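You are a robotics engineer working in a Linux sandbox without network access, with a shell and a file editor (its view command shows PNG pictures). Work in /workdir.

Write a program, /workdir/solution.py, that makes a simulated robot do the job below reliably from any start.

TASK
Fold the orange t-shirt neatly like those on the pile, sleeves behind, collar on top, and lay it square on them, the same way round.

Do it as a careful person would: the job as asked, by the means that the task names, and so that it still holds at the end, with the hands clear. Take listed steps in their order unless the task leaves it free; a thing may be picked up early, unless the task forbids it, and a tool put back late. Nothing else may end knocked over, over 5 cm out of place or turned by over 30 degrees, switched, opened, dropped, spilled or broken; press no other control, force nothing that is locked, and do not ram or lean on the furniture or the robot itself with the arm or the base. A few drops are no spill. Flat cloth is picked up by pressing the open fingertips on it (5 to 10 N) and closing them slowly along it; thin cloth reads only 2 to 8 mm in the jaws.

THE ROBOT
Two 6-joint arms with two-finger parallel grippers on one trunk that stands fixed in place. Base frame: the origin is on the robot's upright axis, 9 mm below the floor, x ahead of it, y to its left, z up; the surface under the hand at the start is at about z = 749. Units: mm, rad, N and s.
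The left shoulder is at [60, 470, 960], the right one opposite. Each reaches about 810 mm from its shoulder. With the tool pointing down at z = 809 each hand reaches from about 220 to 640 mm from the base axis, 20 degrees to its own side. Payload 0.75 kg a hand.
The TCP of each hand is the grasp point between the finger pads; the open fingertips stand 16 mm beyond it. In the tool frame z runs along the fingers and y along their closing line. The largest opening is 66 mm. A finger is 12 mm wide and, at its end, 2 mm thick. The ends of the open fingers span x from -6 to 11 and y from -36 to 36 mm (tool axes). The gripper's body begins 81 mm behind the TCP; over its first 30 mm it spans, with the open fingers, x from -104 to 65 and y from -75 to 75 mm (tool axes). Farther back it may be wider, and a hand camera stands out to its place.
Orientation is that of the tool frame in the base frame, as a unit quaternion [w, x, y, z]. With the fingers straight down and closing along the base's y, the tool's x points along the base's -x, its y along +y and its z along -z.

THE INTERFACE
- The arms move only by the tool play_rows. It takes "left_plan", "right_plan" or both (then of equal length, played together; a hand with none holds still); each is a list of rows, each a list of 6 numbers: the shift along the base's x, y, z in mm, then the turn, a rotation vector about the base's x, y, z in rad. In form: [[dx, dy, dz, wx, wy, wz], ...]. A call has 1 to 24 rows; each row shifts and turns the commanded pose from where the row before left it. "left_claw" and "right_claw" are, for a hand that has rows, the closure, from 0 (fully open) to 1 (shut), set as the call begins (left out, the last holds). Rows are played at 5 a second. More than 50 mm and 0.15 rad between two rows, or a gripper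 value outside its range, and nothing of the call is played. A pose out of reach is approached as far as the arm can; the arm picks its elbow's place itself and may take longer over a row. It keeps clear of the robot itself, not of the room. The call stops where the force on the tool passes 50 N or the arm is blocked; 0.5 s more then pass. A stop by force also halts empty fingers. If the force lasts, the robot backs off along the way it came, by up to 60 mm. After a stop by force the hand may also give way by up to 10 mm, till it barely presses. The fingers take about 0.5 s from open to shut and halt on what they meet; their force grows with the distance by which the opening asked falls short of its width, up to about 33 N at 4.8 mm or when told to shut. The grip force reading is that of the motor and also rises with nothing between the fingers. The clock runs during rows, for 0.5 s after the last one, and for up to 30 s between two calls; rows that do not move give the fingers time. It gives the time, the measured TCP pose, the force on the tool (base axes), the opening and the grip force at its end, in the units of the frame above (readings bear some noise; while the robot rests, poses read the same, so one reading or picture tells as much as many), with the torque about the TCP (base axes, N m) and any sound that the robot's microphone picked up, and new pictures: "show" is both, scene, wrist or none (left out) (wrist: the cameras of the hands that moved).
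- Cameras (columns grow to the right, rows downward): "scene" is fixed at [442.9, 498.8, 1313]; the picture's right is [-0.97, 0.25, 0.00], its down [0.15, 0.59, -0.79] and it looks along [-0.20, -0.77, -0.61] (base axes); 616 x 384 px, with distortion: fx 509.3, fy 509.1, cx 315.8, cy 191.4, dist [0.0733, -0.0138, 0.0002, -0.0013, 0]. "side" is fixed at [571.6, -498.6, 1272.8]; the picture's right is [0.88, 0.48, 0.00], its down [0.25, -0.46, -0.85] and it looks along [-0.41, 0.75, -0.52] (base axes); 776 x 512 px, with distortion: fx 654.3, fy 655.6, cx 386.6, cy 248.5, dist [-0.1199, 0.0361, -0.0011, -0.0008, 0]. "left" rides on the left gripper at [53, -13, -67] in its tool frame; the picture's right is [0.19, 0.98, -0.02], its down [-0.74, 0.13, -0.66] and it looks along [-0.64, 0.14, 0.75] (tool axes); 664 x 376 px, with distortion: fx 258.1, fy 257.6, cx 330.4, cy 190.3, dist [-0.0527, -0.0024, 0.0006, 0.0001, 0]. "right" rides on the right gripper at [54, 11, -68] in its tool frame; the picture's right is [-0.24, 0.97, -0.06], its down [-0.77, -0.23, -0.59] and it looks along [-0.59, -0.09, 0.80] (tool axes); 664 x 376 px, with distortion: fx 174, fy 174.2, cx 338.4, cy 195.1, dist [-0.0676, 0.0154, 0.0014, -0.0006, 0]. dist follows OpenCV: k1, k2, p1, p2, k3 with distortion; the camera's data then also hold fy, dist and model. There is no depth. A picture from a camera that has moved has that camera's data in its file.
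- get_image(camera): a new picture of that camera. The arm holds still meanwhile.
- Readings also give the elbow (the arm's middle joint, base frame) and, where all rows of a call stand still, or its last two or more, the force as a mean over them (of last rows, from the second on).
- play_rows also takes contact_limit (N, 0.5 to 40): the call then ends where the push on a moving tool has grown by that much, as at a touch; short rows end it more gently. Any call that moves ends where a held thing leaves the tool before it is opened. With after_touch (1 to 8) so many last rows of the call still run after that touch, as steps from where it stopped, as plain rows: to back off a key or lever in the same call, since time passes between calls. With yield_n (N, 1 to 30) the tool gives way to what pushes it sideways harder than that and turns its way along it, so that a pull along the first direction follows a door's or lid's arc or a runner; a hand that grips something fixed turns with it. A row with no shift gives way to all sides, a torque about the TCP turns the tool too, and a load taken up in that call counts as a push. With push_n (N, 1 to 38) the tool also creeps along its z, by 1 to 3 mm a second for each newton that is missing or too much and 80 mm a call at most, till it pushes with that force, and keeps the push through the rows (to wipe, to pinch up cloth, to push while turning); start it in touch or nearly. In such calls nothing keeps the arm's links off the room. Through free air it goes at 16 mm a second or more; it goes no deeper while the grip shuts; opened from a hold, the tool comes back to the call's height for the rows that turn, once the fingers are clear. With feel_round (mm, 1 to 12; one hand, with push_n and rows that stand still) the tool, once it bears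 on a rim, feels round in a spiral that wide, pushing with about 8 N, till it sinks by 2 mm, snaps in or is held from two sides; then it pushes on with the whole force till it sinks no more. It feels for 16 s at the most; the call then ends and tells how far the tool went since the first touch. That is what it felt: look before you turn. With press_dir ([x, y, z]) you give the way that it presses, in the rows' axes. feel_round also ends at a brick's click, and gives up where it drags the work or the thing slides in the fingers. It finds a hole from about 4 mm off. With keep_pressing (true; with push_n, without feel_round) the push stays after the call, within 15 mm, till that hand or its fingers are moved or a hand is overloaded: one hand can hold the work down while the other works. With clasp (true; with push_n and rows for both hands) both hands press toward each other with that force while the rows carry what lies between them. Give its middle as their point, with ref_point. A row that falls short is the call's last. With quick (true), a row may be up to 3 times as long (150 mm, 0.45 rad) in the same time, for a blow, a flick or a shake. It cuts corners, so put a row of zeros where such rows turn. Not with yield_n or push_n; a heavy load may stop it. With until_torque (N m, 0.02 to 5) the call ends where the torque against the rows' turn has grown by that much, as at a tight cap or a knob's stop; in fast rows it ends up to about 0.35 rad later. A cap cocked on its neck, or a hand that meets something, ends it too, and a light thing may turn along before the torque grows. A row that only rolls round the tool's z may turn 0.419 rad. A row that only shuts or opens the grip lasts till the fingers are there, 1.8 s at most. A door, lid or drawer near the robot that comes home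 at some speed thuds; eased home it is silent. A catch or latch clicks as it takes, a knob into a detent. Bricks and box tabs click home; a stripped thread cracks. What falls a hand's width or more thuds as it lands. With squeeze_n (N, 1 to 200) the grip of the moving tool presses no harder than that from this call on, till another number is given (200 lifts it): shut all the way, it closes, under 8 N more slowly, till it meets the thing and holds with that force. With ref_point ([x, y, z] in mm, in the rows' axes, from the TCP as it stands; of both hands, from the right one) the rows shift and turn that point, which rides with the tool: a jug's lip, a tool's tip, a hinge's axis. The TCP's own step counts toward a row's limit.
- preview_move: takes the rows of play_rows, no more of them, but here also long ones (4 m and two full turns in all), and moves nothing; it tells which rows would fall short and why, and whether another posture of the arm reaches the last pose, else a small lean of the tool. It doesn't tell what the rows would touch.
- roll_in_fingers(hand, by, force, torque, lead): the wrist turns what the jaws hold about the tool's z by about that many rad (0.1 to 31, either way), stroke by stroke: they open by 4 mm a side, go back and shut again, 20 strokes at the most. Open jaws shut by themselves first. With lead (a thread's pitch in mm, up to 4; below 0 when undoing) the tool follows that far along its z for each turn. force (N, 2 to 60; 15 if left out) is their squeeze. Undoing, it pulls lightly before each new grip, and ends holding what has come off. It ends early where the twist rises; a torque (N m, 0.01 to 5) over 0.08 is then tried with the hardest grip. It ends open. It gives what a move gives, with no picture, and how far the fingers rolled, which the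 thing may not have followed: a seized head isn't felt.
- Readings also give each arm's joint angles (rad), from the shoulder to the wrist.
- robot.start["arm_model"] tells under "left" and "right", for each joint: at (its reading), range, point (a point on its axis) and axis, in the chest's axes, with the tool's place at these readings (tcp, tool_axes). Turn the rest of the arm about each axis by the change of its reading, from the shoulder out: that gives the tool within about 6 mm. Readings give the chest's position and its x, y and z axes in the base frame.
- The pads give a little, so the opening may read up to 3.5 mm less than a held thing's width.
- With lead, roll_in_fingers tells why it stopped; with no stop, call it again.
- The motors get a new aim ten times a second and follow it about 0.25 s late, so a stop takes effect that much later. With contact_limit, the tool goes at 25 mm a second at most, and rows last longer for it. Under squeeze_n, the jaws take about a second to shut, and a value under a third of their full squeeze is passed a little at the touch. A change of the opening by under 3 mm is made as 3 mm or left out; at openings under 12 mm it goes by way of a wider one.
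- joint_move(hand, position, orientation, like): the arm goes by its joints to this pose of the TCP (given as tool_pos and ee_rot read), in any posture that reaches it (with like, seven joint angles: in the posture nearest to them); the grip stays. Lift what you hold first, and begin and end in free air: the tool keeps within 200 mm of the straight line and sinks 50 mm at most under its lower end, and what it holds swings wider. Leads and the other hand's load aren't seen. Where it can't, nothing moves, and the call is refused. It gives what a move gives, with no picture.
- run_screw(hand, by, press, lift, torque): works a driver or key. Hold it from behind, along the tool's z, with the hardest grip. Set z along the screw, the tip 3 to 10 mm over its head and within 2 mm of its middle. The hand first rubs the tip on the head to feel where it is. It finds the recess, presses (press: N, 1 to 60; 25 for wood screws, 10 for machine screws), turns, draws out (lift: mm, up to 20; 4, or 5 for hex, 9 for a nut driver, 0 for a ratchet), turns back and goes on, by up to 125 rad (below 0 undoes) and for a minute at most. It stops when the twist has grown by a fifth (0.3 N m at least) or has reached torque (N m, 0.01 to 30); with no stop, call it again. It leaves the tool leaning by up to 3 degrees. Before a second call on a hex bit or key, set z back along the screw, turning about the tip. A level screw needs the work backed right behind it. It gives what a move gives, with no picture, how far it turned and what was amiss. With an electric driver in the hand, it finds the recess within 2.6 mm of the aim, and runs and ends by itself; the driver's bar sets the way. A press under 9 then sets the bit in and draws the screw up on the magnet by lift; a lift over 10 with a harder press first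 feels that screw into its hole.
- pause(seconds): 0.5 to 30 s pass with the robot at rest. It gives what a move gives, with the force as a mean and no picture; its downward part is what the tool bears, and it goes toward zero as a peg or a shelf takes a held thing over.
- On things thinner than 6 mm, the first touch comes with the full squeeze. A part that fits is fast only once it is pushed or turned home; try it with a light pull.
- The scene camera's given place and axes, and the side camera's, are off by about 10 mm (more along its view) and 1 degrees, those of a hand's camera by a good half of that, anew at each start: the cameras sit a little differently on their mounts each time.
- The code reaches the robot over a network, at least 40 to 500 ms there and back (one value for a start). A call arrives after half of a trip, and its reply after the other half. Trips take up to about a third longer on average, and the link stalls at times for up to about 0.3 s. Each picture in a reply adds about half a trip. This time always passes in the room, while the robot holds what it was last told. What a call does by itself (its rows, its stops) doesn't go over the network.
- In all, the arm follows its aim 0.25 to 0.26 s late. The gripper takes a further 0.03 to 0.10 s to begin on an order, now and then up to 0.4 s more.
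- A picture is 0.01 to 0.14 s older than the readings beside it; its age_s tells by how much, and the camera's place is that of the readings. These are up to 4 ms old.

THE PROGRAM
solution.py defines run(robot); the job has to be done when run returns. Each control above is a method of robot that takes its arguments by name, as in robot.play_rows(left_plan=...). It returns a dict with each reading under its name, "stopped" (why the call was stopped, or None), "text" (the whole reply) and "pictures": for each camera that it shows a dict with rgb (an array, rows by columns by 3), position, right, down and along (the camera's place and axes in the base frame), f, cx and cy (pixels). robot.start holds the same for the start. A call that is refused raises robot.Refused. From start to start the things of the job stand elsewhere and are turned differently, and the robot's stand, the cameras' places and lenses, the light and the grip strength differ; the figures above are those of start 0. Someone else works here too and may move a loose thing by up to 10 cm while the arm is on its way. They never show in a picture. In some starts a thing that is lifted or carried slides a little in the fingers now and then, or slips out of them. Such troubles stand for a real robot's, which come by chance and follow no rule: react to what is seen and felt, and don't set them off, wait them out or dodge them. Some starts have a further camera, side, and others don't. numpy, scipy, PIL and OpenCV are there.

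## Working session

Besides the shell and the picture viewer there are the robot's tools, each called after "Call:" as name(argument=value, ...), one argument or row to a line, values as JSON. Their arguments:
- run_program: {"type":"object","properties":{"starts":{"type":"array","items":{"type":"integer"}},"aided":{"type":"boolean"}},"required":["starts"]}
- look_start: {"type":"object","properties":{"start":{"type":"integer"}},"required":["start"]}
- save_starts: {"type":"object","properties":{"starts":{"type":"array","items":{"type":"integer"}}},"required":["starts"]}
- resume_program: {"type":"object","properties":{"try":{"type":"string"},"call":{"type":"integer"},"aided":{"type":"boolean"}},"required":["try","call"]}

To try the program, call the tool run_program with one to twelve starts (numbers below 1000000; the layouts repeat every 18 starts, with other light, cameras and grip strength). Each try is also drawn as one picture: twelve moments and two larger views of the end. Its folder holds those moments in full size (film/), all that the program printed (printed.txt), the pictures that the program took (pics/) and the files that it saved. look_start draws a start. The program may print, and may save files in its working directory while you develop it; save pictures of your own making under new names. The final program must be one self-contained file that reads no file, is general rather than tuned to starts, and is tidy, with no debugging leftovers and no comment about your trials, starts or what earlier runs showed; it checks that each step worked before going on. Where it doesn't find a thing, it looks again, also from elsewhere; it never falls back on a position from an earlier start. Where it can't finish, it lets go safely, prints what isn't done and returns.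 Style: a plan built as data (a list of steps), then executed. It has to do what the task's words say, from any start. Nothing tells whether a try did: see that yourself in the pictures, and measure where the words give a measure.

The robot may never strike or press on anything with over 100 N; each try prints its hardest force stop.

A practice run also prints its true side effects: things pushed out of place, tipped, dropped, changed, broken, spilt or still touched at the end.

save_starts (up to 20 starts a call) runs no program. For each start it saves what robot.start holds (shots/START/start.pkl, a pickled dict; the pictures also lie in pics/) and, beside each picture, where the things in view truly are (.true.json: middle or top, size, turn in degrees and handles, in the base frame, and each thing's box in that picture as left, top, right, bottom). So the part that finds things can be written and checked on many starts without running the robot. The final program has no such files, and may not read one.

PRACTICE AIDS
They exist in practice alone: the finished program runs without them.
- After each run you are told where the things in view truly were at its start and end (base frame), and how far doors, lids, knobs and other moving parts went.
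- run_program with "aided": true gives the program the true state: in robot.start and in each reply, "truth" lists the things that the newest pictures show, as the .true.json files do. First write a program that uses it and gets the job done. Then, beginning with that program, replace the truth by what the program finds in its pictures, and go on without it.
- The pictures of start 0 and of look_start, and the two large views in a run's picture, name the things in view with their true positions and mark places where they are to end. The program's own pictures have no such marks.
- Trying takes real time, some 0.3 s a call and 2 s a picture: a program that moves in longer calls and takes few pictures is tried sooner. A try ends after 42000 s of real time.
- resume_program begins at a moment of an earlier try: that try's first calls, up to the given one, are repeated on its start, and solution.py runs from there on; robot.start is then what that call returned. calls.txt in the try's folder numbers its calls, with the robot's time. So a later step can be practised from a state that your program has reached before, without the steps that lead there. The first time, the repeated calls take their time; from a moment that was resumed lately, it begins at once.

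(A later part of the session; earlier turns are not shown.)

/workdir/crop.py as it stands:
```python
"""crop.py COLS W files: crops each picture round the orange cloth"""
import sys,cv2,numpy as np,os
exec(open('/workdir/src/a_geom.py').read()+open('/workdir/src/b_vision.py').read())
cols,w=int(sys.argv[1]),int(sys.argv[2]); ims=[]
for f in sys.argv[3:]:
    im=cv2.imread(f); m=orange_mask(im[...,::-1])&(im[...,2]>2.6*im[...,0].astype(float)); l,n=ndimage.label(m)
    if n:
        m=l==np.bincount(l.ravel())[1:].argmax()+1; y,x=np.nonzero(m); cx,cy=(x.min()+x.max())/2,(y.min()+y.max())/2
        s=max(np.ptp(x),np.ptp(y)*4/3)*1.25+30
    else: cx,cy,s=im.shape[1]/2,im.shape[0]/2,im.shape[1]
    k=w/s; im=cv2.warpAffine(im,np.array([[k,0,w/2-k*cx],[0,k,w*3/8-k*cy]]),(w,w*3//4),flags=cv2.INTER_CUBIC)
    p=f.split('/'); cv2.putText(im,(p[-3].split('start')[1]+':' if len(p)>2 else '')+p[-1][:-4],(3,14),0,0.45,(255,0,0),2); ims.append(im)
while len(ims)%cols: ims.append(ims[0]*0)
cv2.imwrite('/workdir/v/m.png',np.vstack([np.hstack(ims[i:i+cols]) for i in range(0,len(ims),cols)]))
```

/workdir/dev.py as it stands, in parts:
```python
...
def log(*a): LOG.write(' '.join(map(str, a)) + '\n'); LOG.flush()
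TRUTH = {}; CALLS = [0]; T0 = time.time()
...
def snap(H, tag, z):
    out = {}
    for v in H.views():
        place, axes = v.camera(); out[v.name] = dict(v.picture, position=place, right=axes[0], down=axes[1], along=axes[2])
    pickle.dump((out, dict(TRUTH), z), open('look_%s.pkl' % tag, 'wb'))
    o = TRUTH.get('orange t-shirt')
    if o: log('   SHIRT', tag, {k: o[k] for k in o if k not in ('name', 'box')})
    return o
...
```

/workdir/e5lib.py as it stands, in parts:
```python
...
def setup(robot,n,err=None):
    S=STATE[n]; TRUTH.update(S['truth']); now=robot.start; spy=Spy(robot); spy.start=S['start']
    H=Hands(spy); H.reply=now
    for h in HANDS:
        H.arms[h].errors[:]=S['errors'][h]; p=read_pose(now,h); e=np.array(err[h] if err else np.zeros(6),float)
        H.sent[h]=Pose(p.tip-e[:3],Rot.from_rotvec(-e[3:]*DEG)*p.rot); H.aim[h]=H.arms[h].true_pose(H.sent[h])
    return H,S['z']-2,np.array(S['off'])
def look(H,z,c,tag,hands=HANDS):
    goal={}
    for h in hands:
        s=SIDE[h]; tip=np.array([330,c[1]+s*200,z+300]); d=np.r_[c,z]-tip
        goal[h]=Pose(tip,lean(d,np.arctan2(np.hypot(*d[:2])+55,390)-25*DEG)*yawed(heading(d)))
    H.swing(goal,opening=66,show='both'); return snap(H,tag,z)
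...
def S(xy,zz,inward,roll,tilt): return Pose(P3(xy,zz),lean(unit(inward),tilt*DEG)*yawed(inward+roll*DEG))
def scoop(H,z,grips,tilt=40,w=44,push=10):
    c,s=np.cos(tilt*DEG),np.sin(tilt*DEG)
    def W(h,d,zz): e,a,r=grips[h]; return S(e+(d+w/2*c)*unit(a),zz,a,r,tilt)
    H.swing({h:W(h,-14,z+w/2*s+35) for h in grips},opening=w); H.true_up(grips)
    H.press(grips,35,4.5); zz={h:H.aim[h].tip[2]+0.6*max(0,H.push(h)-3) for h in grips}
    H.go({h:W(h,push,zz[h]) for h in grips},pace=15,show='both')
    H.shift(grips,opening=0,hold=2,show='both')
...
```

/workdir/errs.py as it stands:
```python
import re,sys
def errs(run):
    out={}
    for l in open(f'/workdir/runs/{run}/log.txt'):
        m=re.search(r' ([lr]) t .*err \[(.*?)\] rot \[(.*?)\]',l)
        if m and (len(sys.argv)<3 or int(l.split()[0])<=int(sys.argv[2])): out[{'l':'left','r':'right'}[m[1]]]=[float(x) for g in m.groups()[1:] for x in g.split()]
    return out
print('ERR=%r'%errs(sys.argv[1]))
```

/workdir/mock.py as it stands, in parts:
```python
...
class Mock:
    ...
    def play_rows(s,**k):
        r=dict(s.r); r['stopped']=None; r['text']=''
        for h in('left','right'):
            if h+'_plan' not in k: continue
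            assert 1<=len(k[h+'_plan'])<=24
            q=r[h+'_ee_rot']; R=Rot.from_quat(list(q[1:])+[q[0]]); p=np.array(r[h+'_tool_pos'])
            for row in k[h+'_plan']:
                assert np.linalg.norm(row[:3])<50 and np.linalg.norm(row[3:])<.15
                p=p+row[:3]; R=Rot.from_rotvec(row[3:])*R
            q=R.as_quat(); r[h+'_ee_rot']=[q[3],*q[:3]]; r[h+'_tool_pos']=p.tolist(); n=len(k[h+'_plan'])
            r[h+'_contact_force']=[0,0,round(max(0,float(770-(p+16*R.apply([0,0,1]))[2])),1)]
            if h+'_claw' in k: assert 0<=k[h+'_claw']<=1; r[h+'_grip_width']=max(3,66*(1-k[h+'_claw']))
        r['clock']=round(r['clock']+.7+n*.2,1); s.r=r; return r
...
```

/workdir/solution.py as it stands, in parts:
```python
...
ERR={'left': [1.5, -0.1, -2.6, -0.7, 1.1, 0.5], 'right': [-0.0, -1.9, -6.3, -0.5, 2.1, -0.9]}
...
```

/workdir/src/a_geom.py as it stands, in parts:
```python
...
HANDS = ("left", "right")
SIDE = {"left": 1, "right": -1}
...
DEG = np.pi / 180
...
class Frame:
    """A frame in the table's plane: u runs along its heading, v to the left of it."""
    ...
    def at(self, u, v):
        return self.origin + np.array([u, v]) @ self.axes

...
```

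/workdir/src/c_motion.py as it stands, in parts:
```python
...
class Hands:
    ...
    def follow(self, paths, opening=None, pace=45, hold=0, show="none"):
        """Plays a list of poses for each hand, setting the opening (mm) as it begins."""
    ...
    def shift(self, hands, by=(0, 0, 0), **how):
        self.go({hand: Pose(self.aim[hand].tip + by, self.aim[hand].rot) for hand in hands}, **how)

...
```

View /workdir/v/m.png

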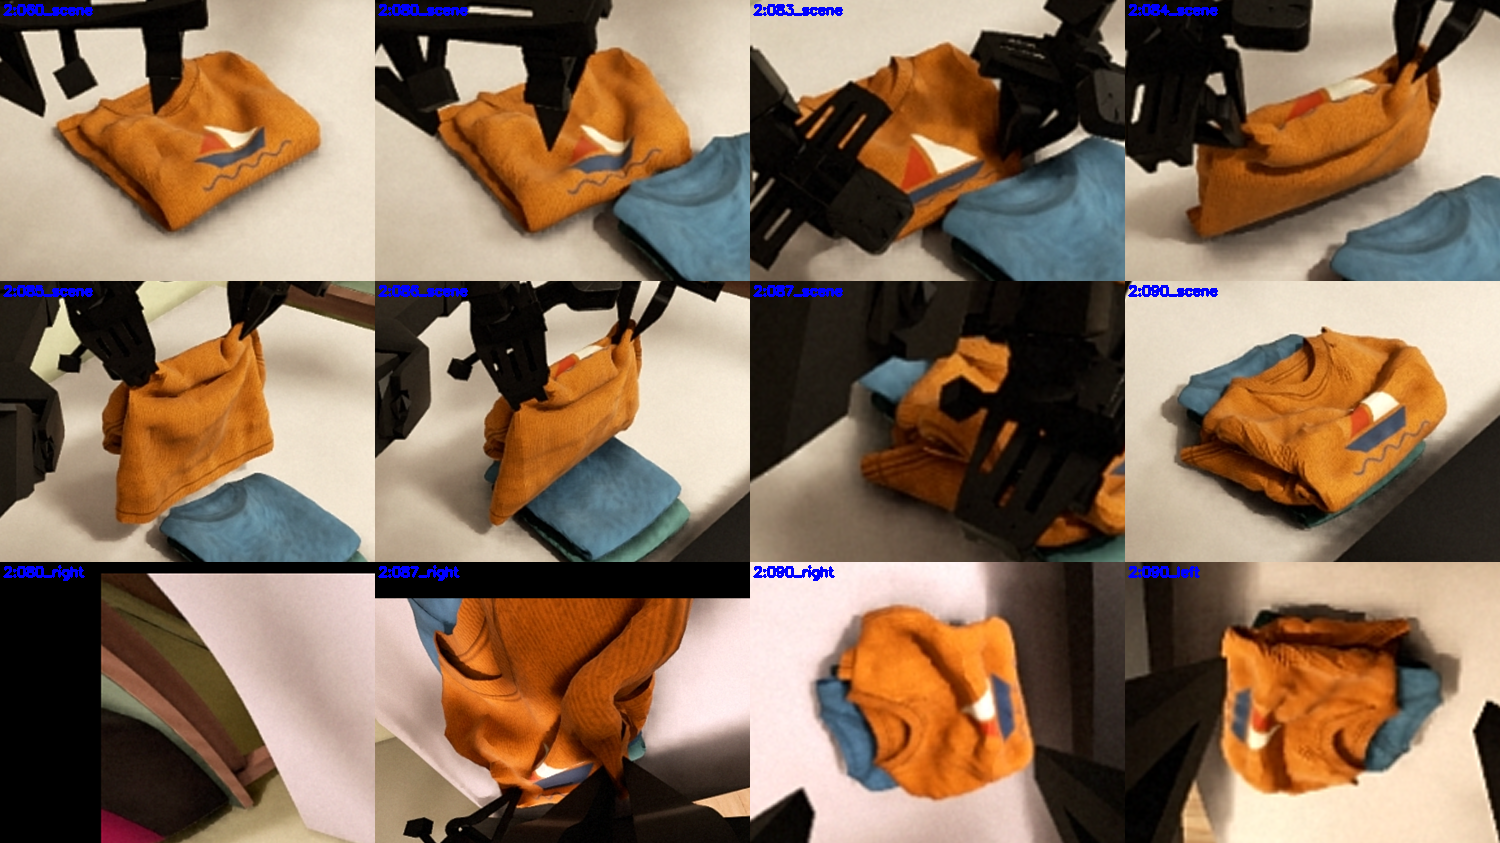

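```bash
cd /workdir && grep -n 'swing<look' runs/014_start2/log.txt | cut -c1-40; cat > e15.py <<'E'
def centre(name): return np.array([o for n,o in TRUTH.items() if name in n][0]['centre'][:2])
def run(robot):
    H,z,off=setup(robot,2,ERR); pile=Frame((283,-399),19*DEG)
    f=Frame((481.5,10.7),-8.5*DEG); p=Frame((256,-38),-3*DEG); half=95
    scoop(H,z,{h:(f.at(100,SIDE[h]*half),f.angle-SIDE[h]*68*DEG,SIDE[h]*90) for h in HANDS},tilt=40,w=56,push=14)
    def W(h,f,u,dz,tilt,v):
        s=SIDE[h]; return S(f.at(u,s*v),z+dz,f.angle-s*68*DEG,s*90,tilt)
    def V(h,f,u,dz,tilt,v):
        s=SIDE[h]; return S(f.at(u,s*v),z+dz,f.angle-s*85*DEG,s*90,tilt)
    H.follow({h:[W(h,f,112,70,42,66)] for h in HANDS},pace=20,show='both')
    H.follow({h:[V(h,f,105,140,45,66)] for h in HANDS},pace=20,show='both'); snap(H,'hang',z)
    H.follow({h:[V(h,p,112,140,40,78)] for h in HANDS},pace=25,show='both'); snap(H,'taut',z)
    H.follow({h:[V(h,p,112,140,40,50)] for h in HANDS},pace=25,show='both'); snap(H,'slack',z)
    H.follow({h:[V(h,p,112,95,40,58),V(h,p,112,56,40,76)] for h in HANDS},pace=15,show='both')
    H.shift(HANDS,opening=30,hold=1)
    H.follow({h:[V(h,p,112,66,40,112),V(h,p,112,130,30,135)] for h in HANDS},pace=25)
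    look(H,z+40,(350,0),'laid'); log(centre('blue kids'),centre('teal'))
E
(cat src/a_geom.py src/b_vision.py src/c_motion.py dev.py state2.py e5lib.py; python errs.py 014_start2 16; cat e15.py) > solution.py; sed -i 's/float(770-/float(755-/' mock.py; python mock.py 2>&1 | tail -1; grep RISK /tmp/mock/log.txt | head
```

```text
16:16 swing<look<run l t 117.7 aim [ 330
17:16 swing<look<run r t 117.7 aim [ 330
39:26 swing<look<run l t 138.8 aim [ 330
40:26 swing<look<run r t 138.8 aim [ 330
```

Call:
resume_program(
  try="014_start2",
  call=57,
  aided=true,
)

```text
start 2: the program ran to its end; ended at 144 s after 13 calls; force stops 0; side effects: kid pile was pushed out of place; picture: runs/015_start2/film.png
truly, at the start (base frame, mm): orange t-shirt middle [434.0, 71.0, 735.0], its own corners (two of the hem, then the upper outer ends) [[217.0, -114.0, 735.0], [190.0, 218.0, 735.0], [528.0, 331.0, 736.0], [569.0, -172.0, 736.0]], the middle of its top edge [636.0, 87.0, 734.0], 100% lying open; folded blue kids t-shirt middle [395.0, -358.0, 763.0]
truly, at the end (base frame, mm): orange t-shirt middle [350.0, -47.0, 789.0], its own corners (two of the hem, then the upper outer ends) [[441.0, 14.0, 774.0], [437.0, -95.0, 783.0], [356.0, -52.0, 783.0], [334.0, -20.0, 791.0]], the middle of its top edge [440.0, -53.0, 776.0], 25% lying open; folded blue kids t-shirt middle [361.0, -39.0, 761.0]; folded teal kids t-shirt middle [355.0, -40.0, 742.0]
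truly, parts that move: socket switch turns from -7 (shut) to 7 (open) degrees: -7 at the start, -7 to -7 on the way, -7 at the end
```

```bash
cd /workdir; for r in 015; do ./lg runs/${r}_start2/log.txt 280 | grep -e SHIRT -e pile -e 'scoop' -e short -e '^\[' ; done; python crop.py 4 375 $(for r in 015; do ls runs/${r}_start2/pics/*_scene.png | tail -7; ls runs/${r}_start2/pics/*_right.png | tail -8 | sed -n '1,2p;5p;8p';  ls runs/${r}_start2/pics/*_left.png | tail -8 | sed -n 5p; done)
```

```text
1 swing<scoop l aim [596 83 784] err [-10 1.7 -7.5] z [15 -63 -77] q [42 47 16] Fz 2.4 w 55.9
1 swing<scoop r aim [570 -92 784] err [-8.1 -2.4 -9.1] z [33 55 -77] q [44 31 25] Fz 0.9 w 55.9
2 press<scoop l aim [596 83 749] err [-0.5 -2.2 1.2] z [15 -63 -77] q [45 47 15] Fz 7.9 w 55.9
2 press<scoop r aim [570 -92 749] err [0.7 0.7 2.6] z [33 55 -77] q [51 28 18] Fz 12.6 w 55.9
3 press<scoop r aim [570 -92 755] err [1.8 1.5 -3.2] z [33 55 -77] q [52 28 17] Fz 5.4 w 55.1
4 scoop l aim [603 55 752] err [9.7 12.4 -2.6] z [17 -62 -77] q [39 48 22] Fz 8.9 w 55.9
4 scoop r aim [584 -67 756] err [5.8 -10 -5 ] z [33 55 -77] q [43 30 28] Fz 4.4 w 55.9
5 shift<scoop l aim [603 55 752] err [5 4.7 -5.6] z [17 -62 -77] q [40 48 22] Fz 2.6 w 6.7
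5 shift<scoop r aim [584 -67 756] err [3.5 -5.9 -8.4] z [33 55 -77] q [42 30 28] Fz 2.4 w 5.2
 SHIRT hang {'centre': [559,-7,818],'corners': [[641,-100,837],[654,67,820],[495,98,819],[484,-90,808]],'top_z': 871,'own_corners': [[636,52,752],[633,-61,758],[561,-14,819],[545,15,815]],'lies_open': 0.22,'neck': [635,-20,785]}
 SHIRT taut {'centre': [351,-47,840],'corners': [[443,-137,793],[418,67,785],[271,51,838],[286,-137,823]],'top_z': 891,'own_corners': [[437,17,780],[443,-91,791],[353,-59,842],[329,-18,842]],'lies_open': 0.23,'neck': [429,-54,813]}
 SHIRT slack {'centre': [349,-45,835],'corners': [[443,-127,800],[416,63,800],[283,53,830],[290,-133,826]],'top_z': 894,'own_corners': [[435,16,783],[439,-85,788],[352,-55,820],[328,-28,828]],'lies_open': 0.19,'neck': [422,-49,796]}
 SHIRT laid {'centre': [350,-47,789],'corners': [[435,-145,800],[440,36,774],[277,53,789],[268,-134,785]],'top_z': 823,'own_corners': [[441,14,774],[437,-95,783],[356,-52,783],[334,-20,791]],'lies_open': 0.25,'neck': [440,-53,776]}
[361 -39] [355 -40]
```

View /workdir/v/m.png

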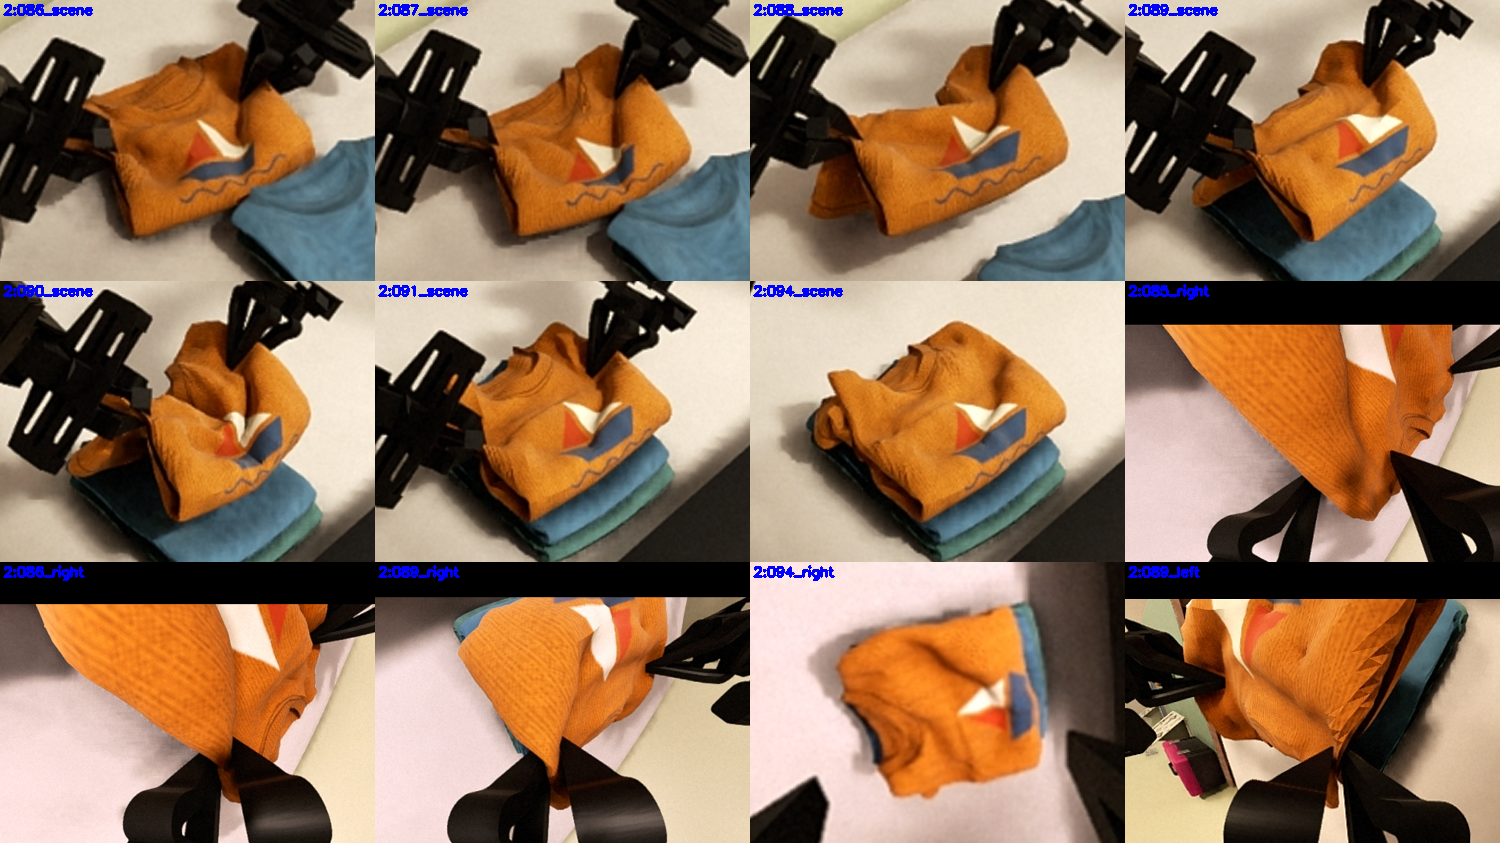

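```bash
cd /workdir && cat > e16.py <<'E'
def centre(name): return np.array([o for n,o in TRUTH.items() if name in n][0]['centre'][:2])
def run(robot):
    H,z,off=setup(robot,2,ERR); pile=Frame((283,-399),19*DEG)
    f=Frame((481.5,10.7),-8.5*DEG); p=Frame((252,-38),-3*DEG); half=95; U=66
    scoop(H,z,{h:(f.at(U-12,SIDE[h]*half),f.angle-SIDE[h]*75*DEG,SIDE[h]*90) for h in HANDS},tilt=40,w=56,push=14)
    def V(h,f,u,dz,tilt,v,roll):
        s=SIDE[h]; return S(f.at(u,s*v),z+dz,f.angle-s*85*DEG,s*(90+roll),tilt)
    H.follow({h:[V(h,f,U,70,45,74,10),V(h,f,U,130,55,78,30),V(h,f,U-15,200,55,78,40)] for h in HANDS},pace=25,show='both'); snap(H,'hang',z)
    H.follow({h:[V(h,p,200,195,55,78,40)] for h in HANDS},pace=25,show='both'); snap(H,'over',z)
    H.follow({h:[V(h,p,160,178,55,78,40),V(h,p,112,145,55,78,35)] for h in HANDS},pace=20,show='both'); snap(H,'mid',z)
    H.follow({h:[V(h,p,82,102,52,78,20),V(h,p,U,56,48,78,0)] for h in HANDS},pace=20,show='both')
    H.shift(HANDS,opening=30,hold=1)
    H.follow({h:[V(h,p,U,62,48,115,0),V(h,p,U,130,30,135,0)] for h in HANDS},pace=25)
    look(H,z+40,(350,0),'laid'); log(centre('blue kids'),centre('teal'))
E
(cat src/a_geom.py src/b_vision.py src/c_motion.py dev.py state2.py e5lib.py; python errs.py 014_start2 16; cat e16.py) > solution.py; python mock.py 2>&1 | tail -1; grep RISK /tmp/mock/log.txt | head
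```

```text
(no output)
```

Call:
resume_program(
  try="014_start2",
  call=57,
  aided=true,
)

```text
start 2: the program ran to its end; ended at 146 s after 12 calls; force stops 0; side effects: kid pile was pushed out of place; picture: runs/016_start2/film.png
truly, at the start (base frame, mm): orange t-shirt middle [434.0, 71.0, 735.0], its own corners (two of the hem, then the upper outer ends) [[217.0, -114.0, 735.0], [190.0, 218.0, 735.0], [528.0, 331.0, 736.0], [569.0, -172.0, 736.0]], the middle of its top edge [636.0, 87.0, 734.0], 100% lying open; folded blue kids t-shirt middle [395.0, -358.0, 763.0]
truly, at the end (base frame, mm): orange t-shirt middle [346.0, -49.0, 784.0], its own corners (two of the hem, then the upper outer ends) [[467.0, 22.0, 790.0], [464.0, -115.0, 790.0], [369.0, -66.0, 775.0], [327.0, -21.0, 789.0]], the middle of its top edge [436.0, -52.0, 779.0], 31% lying open; folded blue kids t-shirt middle [361.0, -39.0, 762.0]; folded teal kids t-shirt middle [355.0, -40.0, 742.0]
```

```bash
cd /workdir; for r in 016; do ./lg runs/${r}_start2/log.txt 280 | grep -e SHIRT -e pile -e 'shift<scoop' -e short -e '^\[' -e 'run_code r' ; done; python crop.py 4 375 $(for r in 016; do ls runs/${r}_start2/pics/*_scene.png | tail -6; ls runs/${r}_start2/pics/*_right.png | tail -1;  ls runs/${r}_start2/pics/*_left.png | tail -1; done)
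```

```text
5 shift<scoop l aim [553 61 752] err [4.3 2.5 -2.6] z [7 -64 -77] q [48 47 7] Fz 1.5 w 6.7
5 shift<scoop r aim [535 -59 756] err [1.4 -5.9 -9.1] z [26 59 -77] q [53 30 13] Fz 2.9 w 6.3
6 run<_run_code r aim [520 -74 931] err [1.6 5.8 -18.1] z [19 80 -57] q [67 46 36] Fz -3.4 w 5.9
 SHIRT hang {'centre': [534,-5,877],'corners': [[571,-119,839],[605,95,784],[496,99,921],[472,-84,925]],'top_z': 948,'own_corners': [[593,64,772],[576,-74,774],[537,-24,852],[530,18,890]],'lies_open': 0.17,'neck': [572,-14,805]}
7 run<_run_code r aim [448 -126 926] err [-1.4 7.7 -13.2] z [11 81 -57] q [75 50 19] Fz -2.6 w 5.9
 SHIRT over {'centre': [453,-54,875],'corners': [[497,-164,838],[513,53,780],[408,48,919],[397,-138,925]],'top_z': 948,'own_corners': [[504,20,769],[498,-121,772],[456,-74,850],[448,-32,888]],'lies_open': 0.17,'neck': [488,-60,802]}
8 run<_run_code r aim [360 -122 876] err [1.2 4.2 -6.1] z [11 81 -57] q [96 43 -7] Fz -2.8 w 5.9
 SHIRT mid {'centre': [377,-51,838],'corners': [[455,-151,757],[469,62,771],[318,51,875],[312,-138,891]],'top_z': 903,'own_corners': [[475,22,787],[468,-115,783],[383,-71,809],[363,-26,845]],'lies_open': 0.24,'neck': [434,-56,779]}
9 run<_run_code r aim [314 -119 787] err [5.8 5.2 5.1] z [10 74 -67] q [116 39 -63] Fz 2.1 w 5.9
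11 run<_run_code r aim [311 -176 861] err [2.8 -5 -10.9] z [7 50 -87] q [46 34 7] Fz -4.3 w 30.0
 SHIRT laid {'centre': [346,-49,784],'corners': [[460,-147,763],[462,62,779],[261,52,784],[257,-137,790]],'top_z': 809,'own_corners': [[467,22,790],[464,-115,790],[369,-66,775],[327,-21,789]],'lies_open': 0.31,'neck': [436,-52,779]}
[361 -39] [355 -40]
```

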